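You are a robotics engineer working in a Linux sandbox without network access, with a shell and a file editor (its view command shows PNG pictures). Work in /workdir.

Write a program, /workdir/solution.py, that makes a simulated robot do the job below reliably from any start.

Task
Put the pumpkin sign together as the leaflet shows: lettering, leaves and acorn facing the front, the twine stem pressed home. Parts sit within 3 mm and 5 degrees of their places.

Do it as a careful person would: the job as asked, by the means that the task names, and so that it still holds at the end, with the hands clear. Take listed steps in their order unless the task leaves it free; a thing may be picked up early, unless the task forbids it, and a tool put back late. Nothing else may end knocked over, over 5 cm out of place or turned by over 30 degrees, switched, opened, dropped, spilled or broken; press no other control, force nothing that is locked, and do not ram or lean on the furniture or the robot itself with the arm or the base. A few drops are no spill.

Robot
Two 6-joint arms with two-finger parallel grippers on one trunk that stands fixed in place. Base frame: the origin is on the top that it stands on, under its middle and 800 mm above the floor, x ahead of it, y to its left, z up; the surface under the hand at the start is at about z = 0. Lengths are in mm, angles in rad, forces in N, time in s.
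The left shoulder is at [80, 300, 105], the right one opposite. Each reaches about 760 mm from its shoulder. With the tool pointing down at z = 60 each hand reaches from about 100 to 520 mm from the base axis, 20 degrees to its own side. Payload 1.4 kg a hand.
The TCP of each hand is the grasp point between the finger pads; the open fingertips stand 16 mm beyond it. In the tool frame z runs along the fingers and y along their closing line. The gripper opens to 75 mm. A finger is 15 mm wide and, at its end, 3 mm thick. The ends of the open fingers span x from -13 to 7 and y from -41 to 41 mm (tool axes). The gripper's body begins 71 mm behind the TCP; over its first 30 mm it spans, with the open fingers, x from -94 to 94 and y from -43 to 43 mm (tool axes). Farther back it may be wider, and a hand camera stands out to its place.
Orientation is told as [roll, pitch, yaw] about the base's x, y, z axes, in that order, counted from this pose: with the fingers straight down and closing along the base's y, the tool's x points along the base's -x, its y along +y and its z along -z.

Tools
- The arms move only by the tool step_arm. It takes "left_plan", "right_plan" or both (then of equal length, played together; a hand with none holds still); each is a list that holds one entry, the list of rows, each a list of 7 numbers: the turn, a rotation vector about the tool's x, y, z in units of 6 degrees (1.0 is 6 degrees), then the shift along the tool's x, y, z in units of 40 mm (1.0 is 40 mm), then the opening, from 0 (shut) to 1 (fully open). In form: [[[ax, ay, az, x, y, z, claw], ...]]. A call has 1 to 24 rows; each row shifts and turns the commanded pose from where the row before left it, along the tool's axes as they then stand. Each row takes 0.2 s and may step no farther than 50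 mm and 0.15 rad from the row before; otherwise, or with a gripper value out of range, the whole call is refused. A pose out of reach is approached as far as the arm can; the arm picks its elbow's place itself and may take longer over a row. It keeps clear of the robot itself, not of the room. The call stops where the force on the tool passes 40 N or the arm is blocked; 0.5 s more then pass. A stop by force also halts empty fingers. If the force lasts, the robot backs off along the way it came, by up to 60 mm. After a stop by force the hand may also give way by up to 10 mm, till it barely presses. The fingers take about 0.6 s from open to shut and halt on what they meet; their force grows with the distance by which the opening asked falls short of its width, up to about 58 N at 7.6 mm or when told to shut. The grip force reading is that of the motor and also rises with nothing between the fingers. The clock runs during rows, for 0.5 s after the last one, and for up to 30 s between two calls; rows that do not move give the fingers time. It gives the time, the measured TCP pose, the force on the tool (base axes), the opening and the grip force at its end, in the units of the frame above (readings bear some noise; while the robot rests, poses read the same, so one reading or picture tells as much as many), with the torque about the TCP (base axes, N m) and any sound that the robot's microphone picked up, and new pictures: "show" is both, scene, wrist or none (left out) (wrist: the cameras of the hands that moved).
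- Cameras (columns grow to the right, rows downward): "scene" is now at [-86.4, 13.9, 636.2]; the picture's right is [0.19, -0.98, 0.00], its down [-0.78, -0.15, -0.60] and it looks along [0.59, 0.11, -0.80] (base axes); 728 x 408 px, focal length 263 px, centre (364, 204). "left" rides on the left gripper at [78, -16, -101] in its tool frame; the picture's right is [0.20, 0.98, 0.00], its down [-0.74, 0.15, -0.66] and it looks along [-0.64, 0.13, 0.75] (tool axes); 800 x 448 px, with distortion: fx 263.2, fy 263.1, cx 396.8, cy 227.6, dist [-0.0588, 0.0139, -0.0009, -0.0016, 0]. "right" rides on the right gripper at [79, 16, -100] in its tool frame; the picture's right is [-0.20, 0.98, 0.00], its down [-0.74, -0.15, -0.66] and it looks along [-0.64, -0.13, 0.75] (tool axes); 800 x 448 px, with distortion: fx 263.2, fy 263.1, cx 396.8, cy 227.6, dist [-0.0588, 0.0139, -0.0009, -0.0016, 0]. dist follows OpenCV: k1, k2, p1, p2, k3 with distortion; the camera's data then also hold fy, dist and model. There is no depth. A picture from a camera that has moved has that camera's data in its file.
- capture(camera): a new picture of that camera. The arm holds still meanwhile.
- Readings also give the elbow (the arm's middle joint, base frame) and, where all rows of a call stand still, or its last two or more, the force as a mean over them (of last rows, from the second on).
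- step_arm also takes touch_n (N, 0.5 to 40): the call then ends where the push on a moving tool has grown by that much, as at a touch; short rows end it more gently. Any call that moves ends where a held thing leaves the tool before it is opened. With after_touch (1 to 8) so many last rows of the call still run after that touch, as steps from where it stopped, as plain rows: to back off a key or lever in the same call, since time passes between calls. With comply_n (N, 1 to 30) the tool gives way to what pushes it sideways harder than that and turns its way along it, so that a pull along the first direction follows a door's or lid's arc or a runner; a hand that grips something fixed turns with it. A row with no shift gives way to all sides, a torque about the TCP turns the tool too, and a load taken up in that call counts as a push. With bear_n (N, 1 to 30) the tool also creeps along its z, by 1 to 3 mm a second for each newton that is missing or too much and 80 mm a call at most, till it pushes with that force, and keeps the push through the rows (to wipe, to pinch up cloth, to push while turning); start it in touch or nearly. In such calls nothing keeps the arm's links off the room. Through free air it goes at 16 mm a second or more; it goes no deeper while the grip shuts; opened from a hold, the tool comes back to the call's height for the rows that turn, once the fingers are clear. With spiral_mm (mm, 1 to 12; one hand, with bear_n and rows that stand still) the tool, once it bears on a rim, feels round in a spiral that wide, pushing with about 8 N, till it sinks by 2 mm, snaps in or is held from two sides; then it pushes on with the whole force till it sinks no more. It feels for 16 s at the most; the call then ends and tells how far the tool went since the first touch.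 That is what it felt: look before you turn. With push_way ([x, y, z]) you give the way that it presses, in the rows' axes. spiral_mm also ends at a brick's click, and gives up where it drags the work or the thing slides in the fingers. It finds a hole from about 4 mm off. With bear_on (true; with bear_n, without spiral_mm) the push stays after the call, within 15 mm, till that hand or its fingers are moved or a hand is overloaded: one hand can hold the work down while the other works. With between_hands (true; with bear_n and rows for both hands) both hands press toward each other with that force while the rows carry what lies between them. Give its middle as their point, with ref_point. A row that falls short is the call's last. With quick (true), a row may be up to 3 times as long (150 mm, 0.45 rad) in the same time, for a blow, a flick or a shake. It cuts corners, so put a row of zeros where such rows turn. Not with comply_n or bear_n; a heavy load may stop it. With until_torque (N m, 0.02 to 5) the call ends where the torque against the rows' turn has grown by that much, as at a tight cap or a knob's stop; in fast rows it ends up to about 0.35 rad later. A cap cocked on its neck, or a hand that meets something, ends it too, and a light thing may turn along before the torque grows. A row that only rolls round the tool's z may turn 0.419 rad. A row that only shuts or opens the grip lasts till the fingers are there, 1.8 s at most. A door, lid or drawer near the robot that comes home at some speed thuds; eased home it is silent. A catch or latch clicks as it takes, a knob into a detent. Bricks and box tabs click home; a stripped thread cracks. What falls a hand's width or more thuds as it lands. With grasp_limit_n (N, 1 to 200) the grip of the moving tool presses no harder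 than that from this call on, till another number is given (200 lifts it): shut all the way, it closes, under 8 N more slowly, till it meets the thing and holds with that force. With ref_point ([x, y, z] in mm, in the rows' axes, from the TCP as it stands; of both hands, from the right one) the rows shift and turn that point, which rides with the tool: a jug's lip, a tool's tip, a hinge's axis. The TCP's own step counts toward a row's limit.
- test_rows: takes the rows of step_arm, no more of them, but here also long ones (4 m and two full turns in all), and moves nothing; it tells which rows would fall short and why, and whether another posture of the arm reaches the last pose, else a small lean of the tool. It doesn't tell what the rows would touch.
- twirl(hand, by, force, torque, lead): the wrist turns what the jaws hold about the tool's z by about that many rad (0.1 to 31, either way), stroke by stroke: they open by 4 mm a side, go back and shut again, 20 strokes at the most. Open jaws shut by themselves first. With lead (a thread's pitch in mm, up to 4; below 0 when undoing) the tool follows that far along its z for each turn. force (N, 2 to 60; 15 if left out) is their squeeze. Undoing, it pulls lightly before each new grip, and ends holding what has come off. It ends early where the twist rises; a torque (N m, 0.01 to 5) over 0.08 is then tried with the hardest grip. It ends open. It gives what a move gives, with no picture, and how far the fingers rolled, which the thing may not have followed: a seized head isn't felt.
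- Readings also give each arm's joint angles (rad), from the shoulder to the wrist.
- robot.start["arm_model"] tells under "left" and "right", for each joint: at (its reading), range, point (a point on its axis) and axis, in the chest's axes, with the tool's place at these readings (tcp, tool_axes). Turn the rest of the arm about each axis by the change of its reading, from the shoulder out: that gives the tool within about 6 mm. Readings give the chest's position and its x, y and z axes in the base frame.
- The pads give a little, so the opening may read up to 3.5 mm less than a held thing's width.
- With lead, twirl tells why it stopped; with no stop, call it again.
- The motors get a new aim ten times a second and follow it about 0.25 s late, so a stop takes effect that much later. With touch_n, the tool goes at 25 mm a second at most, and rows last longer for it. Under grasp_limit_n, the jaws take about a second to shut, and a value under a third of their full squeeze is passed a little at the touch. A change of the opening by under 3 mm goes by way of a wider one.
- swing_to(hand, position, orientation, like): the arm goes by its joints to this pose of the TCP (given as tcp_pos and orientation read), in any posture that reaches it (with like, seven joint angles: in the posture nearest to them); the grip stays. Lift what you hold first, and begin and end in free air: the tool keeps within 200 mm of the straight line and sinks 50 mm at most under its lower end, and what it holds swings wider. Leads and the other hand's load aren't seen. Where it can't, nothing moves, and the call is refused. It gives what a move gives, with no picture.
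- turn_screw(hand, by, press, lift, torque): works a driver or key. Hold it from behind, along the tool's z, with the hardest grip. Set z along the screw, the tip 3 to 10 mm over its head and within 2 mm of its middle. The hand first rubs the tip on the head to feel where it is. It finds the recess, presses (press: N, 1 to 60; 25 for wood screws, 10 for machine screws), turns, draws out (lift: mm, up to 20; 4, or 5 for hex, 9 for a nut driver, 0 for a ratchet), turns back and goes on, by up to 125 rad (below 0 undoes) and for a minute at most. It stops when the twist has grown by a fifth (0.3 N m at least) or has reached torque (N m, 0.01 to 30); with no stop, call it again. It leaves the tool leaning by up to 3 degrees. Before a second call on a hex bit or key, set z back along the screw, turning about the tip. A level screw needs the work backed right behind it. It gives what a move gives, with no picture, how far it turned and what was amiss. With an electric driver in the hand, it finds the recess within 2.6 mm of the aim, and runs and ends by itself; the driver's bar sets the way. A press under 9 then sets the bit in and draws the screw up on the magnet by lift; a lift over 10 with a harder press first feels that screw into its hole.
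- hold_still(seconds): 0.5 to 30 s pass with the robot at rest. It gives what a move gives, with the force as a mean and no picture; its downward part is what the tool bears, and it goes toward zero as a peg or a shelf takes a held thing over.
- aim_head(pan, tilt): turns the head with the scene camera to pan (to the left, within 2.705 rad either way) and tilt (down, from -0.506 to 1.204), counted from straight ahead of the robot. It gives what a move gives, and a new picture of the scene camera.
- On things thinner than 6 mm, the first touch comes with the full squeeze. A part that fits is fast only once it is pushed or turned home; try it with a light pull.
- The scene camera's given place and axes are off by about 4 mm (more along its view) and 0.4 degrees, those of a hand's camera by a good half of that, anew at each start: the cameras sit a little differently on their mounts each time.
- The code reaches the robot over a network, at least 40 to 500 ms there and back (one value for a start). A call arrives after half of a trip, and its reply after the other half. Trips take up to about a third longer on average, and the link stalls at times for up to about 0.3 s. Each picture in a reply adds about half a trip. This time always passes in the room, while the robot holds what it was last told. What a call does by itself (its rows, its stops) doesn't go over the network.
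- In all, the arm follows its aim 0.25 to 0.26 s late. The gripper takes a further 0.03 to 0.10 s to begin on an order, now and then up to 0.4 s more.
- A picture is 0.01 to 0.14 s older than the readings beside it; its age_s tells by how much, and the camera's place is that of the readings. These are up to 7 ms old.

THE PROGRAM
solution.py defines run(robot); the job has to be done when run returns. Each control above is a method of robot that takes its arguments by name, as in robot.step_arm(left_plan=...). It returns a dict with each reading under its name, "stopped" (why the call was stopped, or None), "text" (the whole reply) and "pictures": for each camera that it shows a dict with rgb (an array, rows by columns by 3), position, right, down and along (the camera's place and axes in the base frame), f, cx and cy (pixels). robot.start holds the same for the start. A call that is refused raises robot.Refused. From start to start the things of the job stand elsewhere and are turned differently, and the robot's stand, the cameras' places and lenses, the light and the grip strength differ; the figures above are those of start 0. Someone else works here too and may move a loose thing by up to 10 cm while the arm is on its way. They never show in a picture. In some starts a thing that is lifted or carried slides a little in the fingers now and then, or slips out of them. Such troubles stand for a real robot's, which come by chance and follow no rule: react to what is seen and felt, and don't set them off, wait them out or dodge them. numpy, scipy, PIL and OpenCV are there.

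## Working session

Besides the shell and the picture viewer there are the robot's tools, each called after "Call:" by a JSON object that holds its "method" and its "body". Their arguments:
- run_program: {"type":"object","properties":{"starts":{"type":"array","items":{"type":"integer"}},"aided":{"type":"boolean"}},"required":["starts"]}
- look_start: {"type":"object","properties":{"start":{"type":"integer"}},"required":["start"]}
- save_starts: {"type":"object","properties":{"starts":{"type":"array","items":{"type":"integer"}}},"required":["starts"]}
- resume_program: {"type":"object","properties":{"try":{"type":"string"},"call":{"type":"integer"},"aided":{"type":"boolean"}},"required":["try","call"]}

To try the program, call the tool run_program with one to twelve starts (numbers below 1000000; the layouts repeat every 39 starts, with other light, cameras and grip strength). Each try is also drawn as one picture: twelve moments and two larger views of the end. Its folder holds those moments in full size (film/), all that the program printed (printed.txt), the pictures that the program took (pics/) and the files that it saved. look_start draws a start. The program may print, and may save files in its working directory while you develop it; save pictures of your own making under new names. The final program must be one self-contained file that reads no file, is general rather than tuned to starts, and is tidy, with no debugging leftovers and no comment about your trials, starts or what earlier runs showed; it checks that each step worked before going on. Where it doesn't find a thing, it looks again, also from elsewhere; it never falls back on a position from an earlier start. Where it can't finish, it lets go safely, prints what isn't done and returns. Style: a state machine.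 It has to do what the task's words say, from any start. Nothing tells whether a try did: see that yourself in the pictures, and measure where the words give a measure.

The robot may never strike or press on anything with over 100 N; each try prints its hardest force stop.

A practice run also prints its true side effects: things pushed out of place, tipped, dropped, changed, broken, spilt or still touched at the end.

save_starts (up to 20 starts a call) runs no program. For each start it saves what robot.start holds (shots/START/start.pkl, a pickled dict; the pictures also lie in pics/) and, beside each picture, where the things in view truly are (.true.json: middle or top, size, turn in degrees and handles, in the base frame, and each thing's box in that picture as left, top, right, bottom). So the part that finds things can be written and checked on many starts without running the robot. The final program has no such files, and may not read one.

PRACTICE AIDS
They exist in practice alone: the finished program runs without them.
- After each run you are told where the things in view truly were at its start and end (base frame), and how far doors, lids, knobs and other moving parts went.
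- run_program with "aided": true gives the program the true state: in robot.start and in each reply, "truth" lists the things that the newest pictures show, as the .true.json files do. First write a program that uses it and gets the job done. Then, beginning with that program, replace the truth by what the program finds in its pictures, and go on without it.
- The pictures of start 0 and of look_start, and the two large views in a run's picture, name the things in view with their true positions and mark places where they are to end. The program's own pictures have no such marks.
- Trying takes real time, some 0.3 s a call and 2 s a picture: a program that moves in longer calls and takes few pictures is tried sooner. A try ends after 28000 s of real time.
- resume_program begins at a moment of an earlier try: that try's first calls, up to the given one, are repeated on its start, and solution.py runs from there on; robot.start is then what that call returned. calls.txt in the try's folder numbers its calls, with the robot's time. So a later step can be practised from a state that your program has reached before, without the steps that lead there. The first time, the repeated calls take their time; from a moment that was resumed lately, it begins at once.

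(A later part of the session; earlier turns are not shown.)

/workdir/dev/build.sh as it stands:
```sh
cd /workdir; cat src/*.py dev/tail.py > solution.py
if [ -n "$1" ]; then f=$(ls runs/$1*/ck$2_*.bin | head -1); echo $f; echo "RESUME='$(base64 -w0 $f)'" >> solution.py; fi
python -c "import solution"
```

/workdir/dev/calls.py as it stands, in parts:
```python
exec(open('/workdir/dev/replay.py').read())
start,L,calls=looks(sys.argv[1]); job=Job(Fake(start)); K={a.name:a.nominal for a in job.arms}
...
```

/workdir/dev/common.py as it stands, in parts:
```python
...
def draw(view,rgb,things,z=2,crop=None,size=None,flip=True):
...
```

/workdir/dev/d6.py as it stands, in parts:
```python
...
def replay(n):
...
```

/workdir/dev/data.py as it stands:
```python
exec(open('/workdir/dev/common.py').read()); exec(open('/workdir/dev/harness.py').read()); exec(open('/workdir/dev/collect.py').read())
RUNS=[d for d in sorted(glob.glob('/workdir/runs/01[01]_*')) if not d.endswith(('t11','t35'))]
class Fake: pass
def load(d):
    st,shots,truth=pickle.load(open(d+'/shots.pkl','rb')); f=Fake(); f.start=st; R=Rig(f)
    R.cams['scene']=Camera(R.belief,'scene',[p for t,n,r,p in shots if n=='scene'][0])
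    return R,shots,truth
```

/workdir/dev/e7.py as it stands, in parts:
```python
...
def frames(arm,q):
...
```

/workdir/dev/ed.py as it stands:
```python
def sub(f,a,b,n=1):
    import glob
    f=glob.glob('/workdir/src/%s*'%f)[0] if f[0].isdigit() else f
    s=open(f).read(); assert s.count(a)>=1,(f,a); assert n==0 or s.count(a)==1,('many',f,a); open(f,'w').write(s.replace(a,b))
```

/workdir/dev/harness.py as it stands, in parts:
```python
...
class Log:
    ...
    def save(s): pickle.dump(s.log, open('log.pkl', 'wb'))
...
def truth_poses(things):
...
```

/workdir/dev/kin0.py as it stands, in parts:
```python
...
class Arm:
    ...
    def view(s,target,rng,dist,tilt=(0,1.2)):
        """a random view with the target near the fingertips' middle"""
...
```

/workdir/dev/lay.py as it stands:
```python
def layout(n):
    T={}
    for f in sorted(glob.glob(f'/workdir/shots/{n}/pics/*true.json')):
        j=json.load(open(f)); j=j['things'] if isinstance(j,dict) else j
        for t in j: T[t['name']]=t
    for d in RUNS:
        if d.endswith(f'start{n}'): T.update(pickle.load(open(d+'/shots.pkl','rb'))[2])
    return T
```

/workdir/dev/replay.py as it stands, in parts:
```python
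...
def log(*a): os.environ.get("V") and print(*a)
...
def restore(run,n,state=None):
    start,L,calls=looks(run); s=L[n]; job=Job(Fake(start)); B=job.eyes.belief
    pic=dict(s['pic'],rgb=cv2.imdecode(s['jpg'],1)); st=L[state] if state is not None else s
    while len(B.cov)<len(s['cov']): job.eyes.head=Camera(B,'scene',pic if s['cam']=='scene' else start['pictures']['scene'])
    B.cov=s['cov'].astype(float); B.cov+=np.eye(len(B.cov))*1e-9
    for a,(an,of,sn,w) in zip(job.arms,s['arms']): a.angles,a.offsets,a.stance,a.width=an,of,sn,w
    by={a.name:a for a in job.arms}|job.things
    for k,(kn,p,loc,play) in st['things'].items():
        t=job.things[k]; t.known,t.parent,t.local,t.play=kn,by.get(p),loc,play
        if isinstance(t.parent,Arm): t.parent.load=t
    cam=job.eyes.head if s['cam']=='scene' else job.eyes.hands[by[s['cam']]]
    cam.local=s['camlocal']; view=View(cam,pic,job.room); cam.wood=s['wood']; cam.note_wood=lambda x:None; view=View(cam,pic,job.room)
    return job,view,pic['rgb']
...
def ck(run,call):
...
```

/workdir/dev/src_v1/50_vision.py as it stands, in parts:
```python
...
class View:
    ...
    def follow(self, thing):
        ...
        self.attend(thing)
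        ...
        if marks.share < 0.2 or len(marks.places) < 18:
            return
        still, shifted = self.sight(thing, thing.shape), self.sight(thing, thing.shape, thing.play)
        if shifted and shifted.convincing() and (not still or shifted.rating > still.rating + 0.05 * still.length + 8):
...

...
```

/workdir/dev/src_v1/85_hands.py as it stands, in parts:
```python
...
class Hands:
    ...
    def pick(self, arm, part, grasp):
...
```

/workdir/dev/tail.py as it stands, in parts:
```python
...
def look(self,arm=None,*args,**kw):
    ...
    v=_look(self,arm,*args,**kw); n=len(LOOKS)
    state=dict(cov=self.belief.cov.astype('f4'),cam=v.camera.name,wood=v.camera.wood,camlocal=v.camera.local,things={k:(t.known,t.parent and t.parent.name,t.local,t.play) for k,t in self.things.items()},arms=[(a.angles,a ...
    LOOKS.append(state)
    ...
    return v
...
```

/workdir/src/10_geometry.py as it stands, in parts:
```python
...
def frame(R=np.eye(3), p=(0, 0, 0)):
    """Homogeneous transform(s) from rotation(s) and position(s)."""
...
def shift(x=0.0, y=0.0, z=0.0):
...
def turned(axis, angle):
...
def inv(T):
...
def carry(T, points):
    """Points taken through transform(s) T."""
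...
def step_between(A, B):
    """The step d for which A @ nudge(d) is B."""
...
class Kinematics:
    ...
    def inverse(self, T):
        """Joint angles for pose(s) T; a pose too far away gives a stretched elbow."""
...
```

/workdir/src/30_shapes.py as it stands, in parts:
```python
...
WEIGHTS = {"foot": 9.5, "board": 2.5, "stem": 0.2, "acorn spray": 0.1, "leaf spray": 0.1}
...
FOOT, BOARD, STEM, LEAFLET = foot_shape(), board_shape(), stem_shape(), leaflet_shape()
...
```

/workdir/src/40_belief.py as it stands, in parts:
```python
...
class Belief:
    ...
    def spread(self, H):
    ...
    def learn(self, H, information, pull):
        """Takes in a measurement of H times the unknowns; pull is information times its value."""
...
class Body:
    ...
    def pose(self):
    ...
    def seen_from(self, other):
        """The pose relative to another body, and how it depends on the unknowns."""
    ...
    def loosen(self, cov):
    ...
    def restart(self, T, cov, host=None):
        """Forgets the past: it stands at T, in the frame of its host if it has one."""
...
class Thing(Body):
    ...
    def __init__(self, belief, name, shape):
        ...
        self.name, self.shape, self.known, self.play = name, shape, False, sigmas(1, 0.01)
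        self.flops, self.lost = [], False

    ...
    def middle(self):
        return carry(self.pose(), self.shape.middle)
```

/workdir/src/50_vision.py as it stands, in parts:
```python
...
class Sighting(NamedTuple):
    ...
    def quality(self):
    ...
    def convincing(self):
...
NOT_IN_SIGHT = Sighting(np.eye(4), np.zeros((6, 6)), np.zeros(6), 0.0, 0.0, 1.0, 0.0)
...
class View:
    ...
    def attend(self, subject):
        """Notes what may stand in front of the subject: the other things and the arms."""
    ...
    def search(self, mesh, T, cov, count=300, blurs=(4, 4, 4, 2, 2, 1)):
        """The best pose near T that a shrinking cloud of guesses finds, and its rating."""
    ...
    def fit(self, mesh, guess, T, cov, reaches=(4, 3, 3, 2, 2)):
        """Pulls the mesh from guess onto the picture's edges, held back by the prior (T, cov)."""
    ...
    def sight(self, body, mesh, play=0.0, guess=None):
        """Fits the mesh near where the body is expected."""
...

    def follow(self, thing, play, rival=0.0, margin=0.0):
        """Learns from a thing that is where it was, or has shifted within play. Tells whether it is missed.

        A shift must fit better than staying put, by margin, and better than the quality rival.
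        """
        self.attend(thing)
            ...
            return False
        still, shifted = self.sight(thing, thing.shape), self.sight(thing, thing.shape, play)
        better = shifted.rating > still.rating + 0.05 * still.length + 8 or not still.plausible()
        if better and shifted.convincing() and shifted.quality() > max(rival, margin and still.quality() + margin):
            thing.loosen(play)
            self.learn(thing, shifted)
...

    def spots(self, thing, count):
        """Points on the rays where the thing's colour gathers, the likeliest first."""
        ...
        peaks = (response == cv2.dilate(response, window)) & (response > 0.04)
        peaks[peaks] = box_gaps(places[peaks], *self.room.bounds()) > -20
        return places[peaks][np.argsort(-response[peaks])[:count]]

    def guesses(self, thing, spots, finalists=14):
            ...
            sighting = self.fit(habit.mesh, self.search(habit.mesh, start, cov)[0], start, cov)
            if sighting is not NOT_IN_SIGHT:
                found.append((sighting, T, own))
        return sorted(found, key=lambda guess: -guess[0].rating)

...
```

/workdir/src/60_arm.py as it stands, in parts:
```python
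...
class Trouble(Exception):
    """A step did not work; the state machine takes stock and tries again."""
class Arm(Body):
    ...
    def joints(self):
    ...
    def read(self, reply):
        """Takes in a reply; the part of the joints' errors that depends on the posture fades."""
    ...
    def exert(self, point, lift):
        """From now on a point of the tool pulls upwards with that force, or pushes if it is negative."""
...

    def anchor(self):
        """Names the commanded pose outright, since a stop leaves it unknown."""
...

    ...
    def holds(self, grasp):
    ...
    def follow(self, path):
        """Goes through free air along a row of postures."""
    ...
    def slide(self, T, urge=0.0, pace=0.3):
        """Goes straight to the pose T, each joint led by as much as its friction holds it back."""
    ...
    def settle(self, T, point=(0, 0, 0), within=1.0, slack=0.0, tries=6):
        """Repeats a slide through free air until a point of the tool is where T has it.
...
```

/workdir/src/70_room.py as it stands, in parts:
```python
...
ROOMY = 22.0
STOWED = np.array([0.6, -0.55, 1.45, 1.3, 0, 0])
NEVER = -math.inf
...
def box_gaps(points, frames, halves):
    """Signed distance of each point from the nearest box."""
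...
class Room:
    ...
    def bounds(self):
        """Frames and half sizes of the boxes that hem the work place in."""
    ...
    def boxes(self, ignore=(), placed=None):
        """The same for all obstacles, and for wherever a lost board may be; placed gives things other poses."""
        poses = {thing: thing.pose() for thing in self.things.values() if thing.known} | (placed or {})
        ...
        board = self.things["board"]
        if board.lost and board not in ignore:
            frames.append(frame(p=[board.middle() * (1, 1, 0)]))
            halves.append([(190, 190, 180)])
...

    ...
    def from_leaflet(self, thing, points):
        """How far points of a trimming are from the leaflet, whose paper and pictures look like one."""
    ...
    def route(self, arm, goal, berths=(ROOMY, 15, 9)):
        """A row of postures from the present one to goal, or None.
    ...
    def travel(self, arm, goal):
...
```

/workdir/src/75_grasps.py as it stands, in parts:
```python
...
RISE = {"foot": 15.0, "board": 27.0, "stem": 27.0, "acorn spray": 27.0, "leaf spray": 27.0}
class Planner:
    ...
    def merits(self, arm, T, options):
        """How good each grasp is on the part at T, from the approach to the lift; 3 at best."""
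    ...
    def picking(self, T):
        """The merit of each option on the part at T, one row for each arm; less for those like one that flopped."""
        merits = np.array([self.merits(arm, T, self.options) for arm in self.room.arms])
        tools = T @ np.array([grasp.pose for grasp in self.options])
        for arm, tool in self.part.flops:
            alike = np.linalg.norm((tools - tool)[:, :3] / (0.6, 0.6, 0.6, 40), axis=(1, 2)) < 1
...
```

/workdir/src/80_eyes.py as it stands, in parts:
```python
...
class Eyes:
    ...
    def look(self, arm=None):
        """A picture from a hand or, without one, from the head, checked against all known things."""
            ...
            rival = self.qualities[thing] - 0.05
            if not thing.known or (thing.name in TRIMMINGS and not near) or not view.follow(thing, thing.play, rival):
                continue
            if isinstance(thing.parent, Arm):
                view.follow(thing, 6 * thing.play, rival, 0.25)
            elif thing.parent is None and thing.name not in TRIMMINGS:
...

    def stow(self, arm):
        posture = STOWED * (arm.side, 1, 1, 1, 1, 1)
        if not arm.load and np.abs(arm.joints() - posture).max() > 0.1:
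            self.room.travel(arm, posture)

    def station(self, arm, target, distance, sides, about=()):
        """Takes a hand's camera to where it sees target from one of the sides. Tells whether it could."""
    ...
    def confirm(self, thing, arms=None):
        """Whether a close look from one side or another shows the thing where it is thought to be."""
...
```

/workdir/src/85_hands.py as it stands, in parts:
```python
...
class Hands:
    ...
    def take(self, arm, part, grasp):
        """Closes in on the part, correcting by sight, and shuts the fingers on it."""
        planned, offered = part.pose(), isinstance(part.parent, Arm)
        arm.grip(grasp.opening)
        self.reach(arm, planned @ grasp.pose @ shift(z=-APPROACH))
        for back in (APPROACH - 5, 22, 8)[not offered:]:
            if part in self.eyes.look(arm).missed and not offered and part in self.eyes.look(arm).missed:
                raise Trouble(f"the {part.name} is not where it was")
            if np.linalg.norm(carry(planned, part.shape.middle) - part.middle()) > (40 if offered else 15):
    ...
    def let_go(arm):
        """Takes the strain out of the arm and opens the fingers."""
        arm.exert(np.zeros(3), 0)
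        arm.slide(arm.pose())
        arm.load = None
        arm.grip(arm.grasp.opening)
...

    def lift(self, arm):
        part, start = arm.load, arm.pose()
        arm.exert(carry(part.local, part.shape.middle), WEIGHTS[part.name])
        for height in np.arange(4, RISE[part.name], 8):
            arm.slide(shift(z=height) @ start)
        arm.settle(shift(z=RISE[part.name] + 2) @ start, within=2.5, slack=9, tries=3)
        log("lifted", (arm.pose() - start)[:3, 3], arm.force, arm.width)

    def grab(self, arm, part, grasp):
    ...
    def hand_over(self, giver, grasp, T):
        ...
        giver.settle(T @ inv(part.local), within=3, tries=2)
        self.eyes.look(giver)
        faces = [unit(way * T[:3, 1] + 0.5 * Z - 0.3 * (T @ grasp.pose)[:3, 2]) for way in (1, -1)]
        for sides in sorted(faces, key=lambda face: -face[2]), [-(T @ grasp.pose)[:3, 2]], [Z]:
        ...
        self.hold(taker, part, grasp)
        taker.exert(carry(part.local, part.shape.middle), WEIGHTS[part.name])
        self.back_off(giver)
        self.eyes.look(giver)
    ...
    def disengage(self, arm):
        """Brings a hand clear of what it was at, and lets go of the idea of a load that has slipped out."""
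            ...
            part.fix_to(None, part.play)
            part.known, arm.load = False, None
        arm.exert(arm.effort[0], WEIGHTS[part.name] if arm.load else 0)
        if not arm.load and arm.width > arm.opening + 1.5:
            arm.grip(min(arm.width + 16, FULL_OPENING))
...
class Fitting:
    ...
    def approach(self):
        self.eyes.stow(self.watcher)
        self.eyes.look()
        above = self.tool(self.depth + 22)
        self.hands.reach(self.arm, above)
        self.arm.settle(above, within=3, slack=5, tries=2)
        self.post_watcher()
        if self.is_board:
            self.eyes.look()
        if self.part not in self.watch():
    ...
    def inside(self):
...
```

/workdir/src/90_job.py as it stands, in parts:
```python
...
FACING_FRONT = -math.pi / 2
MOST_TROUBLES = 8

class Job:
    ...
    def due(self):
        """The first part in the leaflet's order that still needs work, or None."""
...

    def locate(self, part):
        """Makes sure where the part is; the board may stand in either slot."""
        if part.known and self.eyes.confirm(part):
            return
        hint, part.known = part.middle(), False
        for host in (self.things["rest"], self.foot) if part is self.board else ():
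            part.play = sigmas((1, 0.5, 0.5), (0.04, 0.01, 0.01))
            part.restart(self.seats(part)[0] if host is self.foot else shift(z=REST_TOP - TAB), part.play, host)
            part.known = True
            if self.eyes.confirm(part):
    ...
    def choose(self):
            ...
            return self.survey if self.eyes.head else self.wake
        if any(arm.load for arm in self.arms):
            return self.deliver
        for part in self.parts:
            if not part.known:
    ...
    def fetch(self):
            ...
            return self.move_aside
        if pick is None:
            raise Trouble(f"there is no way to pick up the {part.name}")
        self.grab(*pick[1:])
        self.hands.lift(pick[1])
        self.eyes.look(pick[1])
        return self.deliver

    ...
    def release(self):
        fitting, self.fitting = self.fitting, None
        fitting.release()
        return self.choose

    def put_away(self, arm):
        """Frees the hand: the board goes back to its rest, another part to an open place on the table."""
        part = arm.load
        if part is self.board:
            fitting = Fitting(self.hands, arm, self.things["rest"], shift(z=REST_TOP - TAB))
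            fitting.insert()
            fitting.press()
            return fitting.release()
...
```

```bash
cd /workdir && python - <<'E'
exec(open('dev/ed.py').read())
sub('50','''    def follow(self, thing, play, rival=0.0, margin=0.0):
        """Learns from a thing that is where it was, or has shifted within play. Tells whether it is missed.

        A shift must fit better than staying put, by margin, and better than the quality rival.
        """''','''    def follow(self, thing, rival):
        """Learns from a thing that is where it was, or has shifted within its play. Tells whether it is missed.

        A shift must fit better than staying put, and better than the quality rival.
        """''')
sub('50','self.sight(thing, thing.shape), self.sight(thing, thing.shape, play)','self.sight(thing, thing.shape), self.sight(thing, thing.shape, thing.play)')
sub('50','''shifted.quality() > max(rival, margin and still.quality() + margin):
            thing.loosen(play)''','''shifted.quality() > rival:
            thing.loosen(thing.play)''')
sub('50','''    def spots(self, thing, count):''','''    def regain(self, thing, rival):
        """Looks for a held thing that has slid or swung round between the pads."""
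        arm, shape = thing.parent, thing.shape
        tool = arm.seen_from(self.camera)[0]
        cov = thing.belief.spread(thing.seen_from(self.camera)[1]) + 3 * thing.play
        swings = tool @ shift(z=8) @ turned(1, np.arange(-6, 7) / 4) @ shift(z=-8) @ thing.local
        swings = sorted(swings, key=lambda T: -self.search(shape, T, cov, 100, (4, 4))[1])[:3]
        best = max((self.fit(shape, self.search(shape, T, cov)[0], T, cov) for T in swings), key=lambda each: each.rating)
        log("   regain", thing.name, best.support, best.quality(), best.share, step_between(thing.local, inv(tool) @ best.pose))
        if best.convincing() and best.quality() > max(rival, self.sight(thing, shape).quality() + 0.25):
            thing.restart(inv(tool) @ best.pose, 3 * thing.play, arm)
            self.learn(thing, best)

    def spots(self, thing, count):''')
sub('50','''        peaks[peaks] = box_gaps(places[peaks], *self.room.bounds()) > -20
''','''        peaks[peaks] = ((box_gaps(places[peaks], *self.room.bounds()) > -20)
                        & (self.room.from_leaflet(thing, places[peaks]) > 28))
''')
sub('50','''            if sighting is not NOT_IN_SIGHT:
                found''','''            dots = carry(here @ sighting.pose, thing.shape.dots)
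            if sighting is not NOT_IN_SIGHT and self.room.from_leaflet(thing, dots).min() > -3:
                found''')
sub('80','not view.follow(thing, thing.play, rival):','not view.follow(thing, rival):')
sub('80','view.follow(thing, 6 * thing.play, rival, 0.25)','view.regain(thing, rival)')
sub('dev/tail.py',"arms=[(a.angles,a.offsets,a.stance,a.width) for a in self.room.arms],","arms=[(a.angles,a.offsets,a.stance,a.width) for a in self.room.arms],mounts=[(a.kinematics.base,a.kinematics.tilt,a.effort) for a in self.room.arms],")
sub('dev/replay.py',"    by={a.name","    for a,(b,t,e) in zip(job.arms,s.get('mounts',())): a.kinematics.base,a.kinematics.tilt,a.effort=b,t,e\n    by={a.name")
E
cat > dev/e9.py <<'E'
exec(open('/workdir/dev/replay.py').read()); os.environ['V']='1'
ims=[]
for run,c,ns in(('018_start75',104,(23,24,25,26)),):
  for n in ns:
    j=ck(run,c); job,view,rgb=restore(run,n)
    for a,b in zip(job.arms,j.arms): a.kinematics,a.effort=b.kinematics,b.effort
    t=job.board; t0=time.time(); view.attend(t); view.regain(t,0); print(n,t in view.seen,time.time()-t0)
    ims.append(cv2.resize(draw(view,rgb,[t],3),(800,448),interpolation=cv2.INTER_AREA))
save(grid_(ims,2))
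exec(open('/workdir/dev/harness.py').read()); exec(open('/workdir/dev/data.py').read()); exec(open('/workdir/dev/lay.py').read())
g=[]
for n in range(39):
    T=layout(n); P=truth_poses(T.values())
    if 'leaflet' in P: g.append((min(box_gaps(np.array([np.r_[T[k]['centre'][:2],z]]),P['leaflet']@LEAFLET.boxes,LEAFLET.halves)[0] for k,z in(('acorn spray',42),('twine stem',25))),n))
print([(round(float(a)),b) for a,b in sorted(g)[:8]],len(g))
E
python dev/e9.py
```

```text
   regain board 0.53454846 0.7004804 0.7903225806451613 [ 19.19    6.272 -28.847   0.039  -0.287  -0.008]
23 False 0.6423623561859131
   regain board 0.6538174 0.83567554 0.8947368421052632 [ 41.829   4.947 -19.047   0.002  -0.47   -0.064]
24 False 0.34163498878479004
   regain board 0.94221985 1.1986936 0.597457627118644 [-73.88    3.197  89.748  -0.01    1.133  -0.004]
25 True 0.3319849967956543
   regain board 0.51244485 0.596695 0.7126436781609196 [-38.087   6.926  33.01    0.05    0.565  -0.039]
26 False 0.3612329959869385
[(39, 34), (41, 6), (42, 27), (45, 30), (46, 9), (47, 1), (48, 8), (64, 13)] 25
```

```bash
cd /workdir && python - <<'E'
exec(open('dev/ed.py').read())
sub('40','self.flops, self.lost = [], False','self.flops, self.dropped_at = [], None')
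sub('40','''        return carry(self.pose(), self.shape.middle)
''','''        return carry(self.pose(), self.shape.middle)

    def bottom(self):
        return carry(self.pose(), self.shape.points)[:, 2].min()
''')
sub('70','''        if board.lost and board not in ignore:
            frames.append(frame(p=[board.middle() * (1, 1, 0)]))''','''        if board.dropped_at is not None and board not in ignore:
            frames.append(frame(p=[board.dropped_at * (1, 1, 0)]))''')
sub('70','wherever a lost board may be','wherever a dropped board may be')
sub('75','''        merits = np.array([self.merits(arm, T, self.options) for arm in self.room.arms])
''','''        merits = np.array([self.merits(arm, T, self.options) for arm in self.room.arms])
        merits[[arm.load not in (None, self.part) for arm in self.room.arms]] = NEVER
''')
sub('80','''    def stow(self, arm):
        posture = STOWED * (arm.side, 1, 1, 1, 1, 1)
        if not arm.load and np.abs(arm.joints() - posture).max() > 0.1:
            self.room.travel(arm, posture)
''','''    def stow(self, arm):
        """Draws an arm back, out of the other's way and of the head's view."""
        posture = STOWED * (arm.side * (0.3 if arm.load else 1), 1, 1, 1, 1, 1)
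        if np.abs(arm.joints() - posture).max() > 0.1:
            self.room.travel(arm, posture)
''')
sub('85','''            if part in self.eyes.look(arm).missed and not offered and part in self.eyes.look(arm).missed:
''','''            if part in self.eyes.look(arm).missed and wary and part in self.eyes.look(arm).missed:
''')
sub('85','''        """Closes in on the part, correcting by sight, and shuts the fingers on it."""
        planned, offered = part.pose(), isinstance(part.parent, Arm)
''','''        """Closes in on the part, correcting by sight, and shuts the fingers on it.

        Seen edge-on a part may not show; that ends the first try only, and it is then looked at afresh.
        """
        planned, offered = part.pose(), isinstance(part.parent, Arm)
        wary = not offered and len(part.flops) < 2
''')
sub('85','''    def lift(self, arm):
        part, start = arm.load, arm.pose()
        arm.exert(carry(part.local, part.shape.middle), WEIGHTS[part.name])
        for height in np.arange(4, RISE[part.name], 8):
            arm.slide(shift(z=height) @ start)
        arm.settle(shift(z=RISE[part.name] + 2) @ start, within=2.5, slack=9, tries=3)
        log("lifted", (arm.pose() - start)[:3, 3], arm.force, arm.width)
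''','''    def look_at_load(self, arm):
        """Sees how a part sits in the fingers; the head sees the board's face better than the hand does."""
        self.eyes.look(arm)
        if arm.load.name == "board":
            self.eyes.look()

    def lift(self, arm):
        """Raises what the hand holds straight up, and on by as much as that has slid down in the fingers."""
        part = arm.load
        goal = part.bottom() + RISE[part.name]
        for _ in range(3):
            start, rise = arm.pose(), goal - part.bottom()
            if rise < 4:
                break
            arm.bear()
            for height in np.arange(4, rise, 8):
                arm.slide(shift(z=height) @ start)
            arm.settle(shift(z=rise + 2) @ start, within=2.5, slack=9, tries=3)
            log("lifted", (arm.pose() - start)[:3, 3], arm.force, arm.width)
            self.look_at_load(arm)
''')
sub('85','''        taker.exert(carry(part.local, part.shape.middle), WEIGHTS[part.name])
''','''        taker.bear()
''')
sub('85','''        self.eyes.look(giver)
        faces''','''        self.look_at_load(giver)
        faces''')
sub('85','''        arm.exert(np.zeros(3), 0)
        arm.slide(arm.pose())
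''','''        arm.exert(arm.effort[0], 0)
        arm.slide(arm.pose())
''')
sub('85','''            part.known, arm.load = False, None
        arm.exert(arm.effort[0], WEIGHTS[part.name] if arm.load else 0)
''','''            part.known, part.dropped_at, arm.load = False, part.middle(), None
        arm.bear()
''')
sub('60','''    def anchor(self):''','''    def bear(self):
        """From now on it exerts no more and no less than the weight of what it holds."""
        part = self.load
        self.exert(*((carry(part.local, part.shape.middle), WEIGHTS[part.name]) if part else (np.zeros(3), 0.0)))

    def anchor(self):''')
sub('85','''        self.eyes.look()
        above = self.tool(self.depth + 22)
''','''        self.eyes.look()
        path = self.hands.room.route(self.arm, self.arm.kinematics.inverse(self.tool(self.depth + 70)), [ROOMY])
        if path:
            self.arm.follow(path)
            self.hands.look_at_load(self.arm)
        above = self.tool(self.depth + 22)
''')
sub('90','''        self.hands.lift(pick[1])
        self.eyes.look(pick[1])
''','''        self.hands.lift(pick[1])
''')
sub('90','''    def locate(self, part):
        """Makes sure where the part is; the board may stand in either slot."""
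        if part.known and self.eyes.confirm(part):
            return
        hint, part.known''','''    def locate(self, part):
        """Makes sure where the part is."""
        if not (part.known and self.eyes.confirm(part)):
            self.search_for(part)
        part.dropped_at = None

    def search_for(self, part):
        """Looks where the part is likeliest, which for the board is in either slot, and then everywhere."""
        hint, part.known''')
sub('90','''        if any(arm.load for arm in self.arms):
            return self.deliver
''','''        held = [part for part in self.parts if isinstance(part.parent, Arm)]
        if held and not (held == [self.board] and self.due() is self.foot and len(self.foot.flops) < 2):
            self.part = held[0]
            return self.deliver
''')
sub('90','''        if pick is None:
            raise Trouble(f"there is no way to pick up the {part.name}")
''','''        if pick is None:
            for arm in self.arms:
                if arm.load:
                    self.put_away(arm)
            raise Trouble(f"there is no way to pick up the {part.name}")
''')
sub('90','''        fitting, self.fitting = self.fitting, None
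        if fitting and fitting.arm.holds(fitting.arm.grasp) and fitting.inside():
            fitting.release()
        for arm in self.arms:
            self.hands.disengage(arm)
        return self.choose
''','''        fitting, self.fitting = self.fitting, None
        for arm in self.arms:
            arm.adrift = True
        if fitting and fitting.arm.holds(fitting.arm.grasp) and fitting.inside():
            fitting.release()
        for arm in sorted(self.arms, key=lambda arm: bool(arm.load)):
            self.hands.disengage(arm)
            if not arm.load:
                self.eyes.stow(arm)
        return self.choose
''')
sub('90','MOST_TROUBLES = 8','MOST_TROUBLES = 10')
E
sh dev/build.sh; sed -n 30,50p dev/r3.py | cut -c1-200; time python dev/r3.py 0 10 15 19 27 36 37
```

```text
                PL=job.planner(p); m,arm,g=PL.best_pick(p.pose()); row+=' | %s %s%.1f%s'%(p.name[:2],arm.name[0],m,'' if PL.placing(arm,[g]).max()>1 else '>')
                p.restart(job.site,S) if p is job.foot else p.restart(job.seats(p)[0],S,job.host(p))
            state=job.choose; continue
        try: state=state()
        except Trouble as e: row+=' NONE '+str(e); break
        if note[-1:]==['tw']: row+=' | twist'; note.clear()
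    print(row,'%.0fs'%(time.time()-t0),flush=True)
if __name__=='__main__':
    for n in map(int,sys.argv[1:]): dry(n)
0 180,0 | fo r3.0 | bo l3.0 | st r2.9 | ac r1.5> | le r2.0 10s
10 150,0 | fo l3.0 | bo l1.5 | st r2.9 | ac l2.5 | le r2.9 3s
15 220,20 | Dac r(405 -126) | fo l3.0 | bo r2.4 NONE there is no way to pick up the stem 10s
19 130,100 | Dac l(356 161) | fo l2.8 | bo r1.4 | st r2.9 | ac l1.3> | le r3.0 18s
27 130,0 | Dac r(432 184) | fo l3.0 | bo l0.9 | st l3.0 | ac l2.8 | le r2.9 21s
36 130,0 | fo l3.0 | bo l1.4> | st l3.0 | Dac r(373 263) | ac l2.9 | le r2.9 9s
37 190,70 | Dac l(383 285) | fo l3.0 | bo l1.5> | st l2.0 | ac l1.6> | le r3.0 24s
real	1m36.259s
user	1m32.300s
sys	0m3.851s
```

```bash
cd /workdir && ls && wc -l src/*.py solution.py && sh dev/build.sh && python -c "import ast;ast.parse(open('solution.py').read())" && ls runs | tail -15
```

```text
dev
mont.py
pics
runs
sheet.py
shots
solution.py
src
src_016
src_017
start0
tab.py
v
    10 src/00_head.py
   186 src/10_geometry.py
    82 src/20_mesh.py
   174 src/30_shapes.py
   116 src/40_belief.py
   366 src/50_vision.py
   207 src/60_arm.py
   213 src/70_room.py
   187 src/75_grasps.py
   152 src/80_eyes.py
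   278 src/85_hands.py
   318 src/90_job.py
  2336 solution.py
  4625 total
017_start59
017_start60
017_start64
017_start67
018_start49
018_start61
018_start66
018_start75
018_start76
018_start93
018_start97
018_start99
019_start49
020_start49
021_start49
```

```bash
cd /workdir && cat src/90*.py
```

```text
# ---------------------------------------------------------------- the job

SHAPES = {"tray": TRAY, "foot": FOOT, "rest": REST, "board": BOARD, "leaf spray": LEAF_SPRAY,
          "acorn spray": ACORN_SPRAY, "stem": STEM, "leaflet": LEAFLET}
ORDER = "foot", "board", "stem", "acorn spray", "leaf spray"
FACING_FRONT = -math.pi / 2
MOST_TROUBLES = 10


class Job:
    """The state machine. Each state does one step and returns the next state."""

    def __init__(self, robot):
        belief = Belief()
        self.arms = [Arm(robot, belief, name) for name in ("left", "right")]
        self.things = {name: Thing(belief, name, shape) for name, shape in SHAPES.items()}
        self.room = Room(self.arms, self.things, np.random.default_rng(0))
        self.eyes = Eyes(robot, belief, self.room)
        self.hands = Hands(self.room, self.eyes)
        self.parts = [self.things[name] for name in ORDER]
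        self.foot, self.board = self.parts[:2]
        self.site, self.part, self.stopover, self.fitting, self.reviewed = None, None, None, None, False
        self.detours, self.adjustments = Counter(), Counter()

    def run(self, first=None):
        state, troubles = first or self.wake, 0
        while state:
            checkpoint(self, state)
            try:
                state = state()
            except Trouble as trouble:
                print(trouble)
                log("TROUBLE", trouble)
                troubles += 1
                state = self.recover if troubles < MOST_TROUBLES else self.give_up if troubles < MOST_TROUBLES + 3 else None
        left = [part.name for part in self.parts if not self.in_place(part)]
        print("Not in place: " + ", ".join(left) if left else "The sign is put together.")

    # ------------------------------------------------------------ where the parts belong

    def host(self, part):
        return self.foot if part is self.board else self.board

    def seats(self, part):
        """The part's poses on its host that are right."""
        if part is self.board:
            return [shift(z=FOOT_TOP - TAB)]
        turns = np.arange(12) * math.pi / 6 if part.name == "stem" else [0]
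        return [shift(*HOLES[part.name]) @ turned(2, turn) for turn in turns]

    def planner(self, part):
        """Plans for the part's way to the sign, as that stands or is going to stand."""
        if part is self.foot:
            return Planner(self.room, part, [self.site, self.site @ turned(2, math.pi)])
        host, scene = self.host(part), {}
        if not self.in_place(self.foot):
            scene[self.foot] = self.site
        if host is self.board and host.parent is not self.foot:
            scene[self.board] = self.site @ shift(z=FOOT_TOP - TAB)
        return Planner(self.room, part, [scene.get(host, host.pose()) @ seat for seat in self.seats(part)], scene)

    def ease(self, part):
        """The merit of bringing the part to the site; for a trimming, of its last step alone."""
        planner = self.planner(part)
        if part.name in TRIMMINGS:
            return max(0, *(merits.max() for merits in planner.placeable.values()))
        return (planner.best_pick(part.pose()) or [-1])[0]

    def in_place(self, part):
        if not part.known or isinstance(part.parent, Arm) or self.site is None:
            return False
        if part is self.foot:
            T = inv(self.site) @ part.pose()
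            return self.board.parent is part or (np.linalg.norm(T[:2, 3]) < 14 and abs(T[1, 0]) < 0.12)
        if part.parent is not self.host(part):
            return False
        T = inv(self.seats(part)[0]) @ part.local
        turn = angle_between(T[:3, 2], Z) if part.name == "stem" else np.linalg.norm(rotvec(T[:3, :3]))
        log("   misfit", part.name, T[:3, 3], math.degrees(turn))
        return np.linalg.norm(T[:3, 3]) < 2.3 and turn < math.radians(4)

    def due(self):
        """The first part in the leaflet's order that still needs work, or None."""
        return next((part for part in self.parts if not self.in_place(part) and self.adjustments[part] < 3), None)

    def in_the_way(self, part):
        """Whether a trimming lies on the site, or the sign there would put it out of reach."""
        if part.parent or self.board.parent is self.foot or self.detours[part] >= 3:
            return False
        gap = box_gaps(carry(part.pose(), part.shape.dots), self.site @ FOOT.boxes, FOOT.halves).min()
        return gap < 12 or (gap < 160 and not self.planner(part).best_pick(part.pose(), 1.2))

    def locate(self, part):
        """Makes sure where the part is."""
        if not (part.known and self.eyes.confirm(part)):
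            self.search_for(part)
        part.dropped_at = None

    def search_for(self, part):
        """Looks where the part is likeliest, which for the board is in either slot, and then everywhere."""
        hint, part.known = part.middle(), False
        for host in (self.things["rest"], self.foot) if part is self.board else ():
            part.play = sigmas((1, 0.5, 0.5), (0.04, 0.01, 0.01))
            part.restart(self.seats(part)[0] if host is self.foot else shift(z=REST_TOP - TAB), part.play, host)
            part.known = True
            if self.eyes.confirm(part):
                return
            part.known = False
        if part.name not in TRIMMINGS or not self.eyes.inspect(part, hint * (1, 1, 0) + 20 * Z):
            self.eyes.find([part], [hint])

    # ------------------------------------------------------------ the states

    def wake(self):
        self.eyes.aim_head()
        for arm in self.arms:
            arm.follow(arm.way_up() + [STOWED * (arm.side, 1, 1, 1, 1, 1)])
            self.eyes.look(arm).check_fingers()
            arm.grip(0)
        return self.survey

    def survey(self):
        self.eyes.find([self.things[name] for name in ("foot", "tray", "rest", "leaflet")])
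        self.locate(self.board)
        self.eyes.find([self.things[name] for name in TRIMMINGS])
        return self.lay_out

    def lay_out(self):
        """Picks a roomy site between the arms to which they can bring every part."""
        x, y = grid(np.arange(130, 400, 10), np.arange(-50, 151, 10))
        sites = upright(x, y, 0, 0 * x + FACING_FRONT)
        fixed, loose = (self.room.elbow_room(carry(sites, FOOT.dots), ignore) for ignore in (self.parts, [self.foot]))
        merits = np.minimum(fixed, 25) / 12 + np.clip(loose, 0, 25) / 80 - np.abs(x - 240) / 320 - np.abs(y) / 130
        tried = {}
        for k in best_first(merits):
            if len(tried) > 11 or merits[k] < max(tried.values(), default=NEVER):
                break
            if all(math.hypot(x[k] - x[j], y[k] - y[j]) > 35 for j in tried):
                self.site = sites[k]
                tried[k] = merits[k] - sum(max(2 - self.ease(part), 0) for part in self.parts)
                log("   site", x[k], y[k], merits[k], tried[k])
        self.site = sites[max(tried, key=tried.get)]
        log("site", self.site[:3, 3])
        return self.choose

    def choose(self):
        """Takes the parts in the leaflet's order, once nothing lies in the way."""
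        if self.site is None:
            return self.survey if self.eyes.head else self.wake
        held = [part for part in self.parts if isinstance(part.parent, Arm)]
        if held and not (held == [self.board] and self.due() is self.foot and len(self.foot.flops) < 2):
            self.part = held[0]
            return self.deliver
        for part in self.parts:
            if not part.known:
                self.locate(part)
        if self.foot.pose()[0, 1] < 0 and self.board.parent is not self.foot:
            self.foot.reverse()
        self.part = next((part for part in self.parts[2:] if self.in_the_way(part)), None)
        if self.part:
            return self.move_aside
        self.part = self.due()
        if self.part is None:
            return self.finish if self.reviewed else self.review
        self.reviewed = False
        return self.adjust if self.part is not self.foot and self.part.parent is self.host(self.part) else self.fetch

    def grab(self, arm, grasp):
        if self.eyes.last_hand is not arm:
            self.eyes.visit(self.part.middle(), 220, FROM_ABOVE, (self.part, self.part.parent), [arm])
        self.hands.grab(arm, self.part, grasp)

    def fetch(self):
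        part = self.part
        self.locate(part)
        pick = self.planner(part).best_pick(part.pose())
        log("pick", pick and (pick[0], pick[1].name, pick[2].width))
        if part.name in TRIMMINGS and self.detours[part] < 3 and (pick is None or pick[0] < 1.5 - 0.5 * self.detours[part]):
            return self.move_aside
        if pick is None:
            for arm in self.arms:
                if arm.load:
                    self.put_away(arm)
            raise Trouble(f"there is no way to pick up the {part.name}")
        self.grab(*pick[1:])
        self.hands.lift(pick[1])
        return self.deliver

    def move_aside(self):
        """Turns a trimming in its hole or lays it elsewhere, so that it can be had; or else its neighbour."""
        part = self.part
        self.detours[part] += 1
        self.locate(part)
        T, planner = part.pose(), self.planner(part)
        stands = T[2, 2] > 0.98 and T[2, 3] > PEG
        places = T @ turned(2, np.outer((0.5, 0.9, 1.2, 1.5), (1, -1)).ravel()) if stands else self.room.parkings(part, [T], self.site)
        pick = None if self.in_the_way(part) else planner.best_pick(T)
        detour = planner.detour(places, pick[0] + 0.3 if pick else 0.6)
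        log("detour", detour and (detour[0].name, detour[1].width, detour[2][:3, 3]))
        if detour is None:
            near = [other for other in self.parts[2:] if other is not part and other.parent is None
                    and np.linalg.norm(other.middle() - part.middle()) < 110 and self.detours[other] < 3]
            self.part = near[0] if near else part
            return self.move_aside if near else self.choose
        arm, grasp, place = detour
        self.grab(arm, grasp)
        if stands:
            self.hands.twist(arm, place)
            return self.choose
        self.hands.lift(arm)
        self.stopover = place
        return self.deliver

    def deliver(self):
        """Takes the held part one step on: to its place, to the other hand or to a stopover."""
        part, arm = self.part, self.part.parent
        stopover, self.stopover = self.stopover, None
        if stopover is not None or part is not self.due():
            self.put_away(arm) if stopover is None else self.hands.set_down(arm, stopover)
            return self.choose
        planner, held = self.planner(part), arm.grasp._replace(pose=inv(part.local))
        merits = np.maximum(planner.placing(arm, [held]), planner.placing(arm, [arm.grasp]) - 1)[:, 0]
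        log("deliver", merits.max())
        for _, grasp, T in planner.meetings(arm, held, max(0.9, merits.max() + HANDOVER)) if part is not self.foot else ():
            if self.room.route(arm, arm.kinematics.inverse(T @ held.pose)):
                self.hands.hand_over(arm, grasp, T)
                return self.deliver
        if merits.max() == NEVER:
            self.put_away(arm)
            raise Trouble(f"the {part.name} cannot be put in place as it is held")
        if part is self.foot:
            self.hands.set_down(arm, planner.goals[merits.argmax()])
            return self.choose
        self.fitting = Fitting(self.hands, arm, self.host(part), self.seats(part)[merits.argmax()])
        return self.insert

    def insert(self):
        self.fitting.insert()
        return self.press

    def press(self):
        self.fitting.press()
        return self.release

    def release(self):
        fitting, self.fitting = self.fitting, None
        fitting.release()
        return self.choose

    def put_away(self, arm):
        """Frees the hand: the board goes back to its rest, another part to an open place on the table."""
        part = arm.load
        if part is self.board:
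            fitting = Fitting(self.hands, arm, self.things["rest"], shift(z=REST_TOP - TAB))
            fitting.insert()
            fitting.press()
            return fitting.release()
        places = self.room.parkings(part, HABITS[part.name].stances, self.site)
        places = places[arm.kinematics.slack(arm.kinematics.inverse(places @ inv(part.local))) > 0.15][:60]
        merits = Planner(self.room, part, [part.pose()]).merits
        ratings = [merits(arm, T, [arm.grasp])[0] for T in places]
        if max(ratings, default=NEVER) == NEVER:
            raise Trouble(f"there is no place to lay the {part.name}")
        self.hands.set_down(arm, places[np.argmax(ratings)])

    def adjust(self):
        """Takes hold again of a part that is in its hole but does not sit right, and presses it home."""
        part = self.part
        self.locate(part)
        if self.in_place(part) or part.parent is not self.host(part):
            return self.choose
        self.adjustments[part] += 1
        planner = Planner(self.room, part, [part.pose()])
        seat = min(self.seats(part), key=lambda seat: abs(wrap(yaw_of(seat) - yaw_of(part.local))))
        for hand, k in ranked(planner.picking(part.pose())[:, :len(planner.holds)])[:1]:
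            self.grab(self.arms[hand], planner.holds[k])
            self.fitting = Fitting(self.hands, self.arms[hand], self.host(part), seat)
            self.fitting.post_watcher()
            return self.press
        raise Trouble(f"there is no way to take hold of the {part.name} again")

    def review(self):
        """Looks the finished sign over."""
        for part in self.parts[1:]:
            part.loosen(part.play / 4)
            self.locate(part)
        self.reviewed = True
        return self.choose

    def recover(self):
        """Frees the hands; a part that is in its hole stays there."""
        fitting, self.fitting = self.fitting, None
        for arm in self.arms:
            arm.adrift = True
        if fitting and fitting.arm.holds(fitting.arm.grasp) and fitting.inside():
            fitting.release()
        for arm in sorted(self.arms, key=lambda arm: bool(arm.load)):
            self.hands.disengage(arm)
            if not arm.load:
                self.eyes.stow(arm)
        return self.choose

    def give_up(self):
        self.recover()
        for arm in self.arms:
            if arm.load:
                self.put_away(arm)
        return self.finish

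    def finish(self):
        for arm in self.arms:
            self.eyes.stow(arm)


def run(robot):
    Job(robot).run()
```

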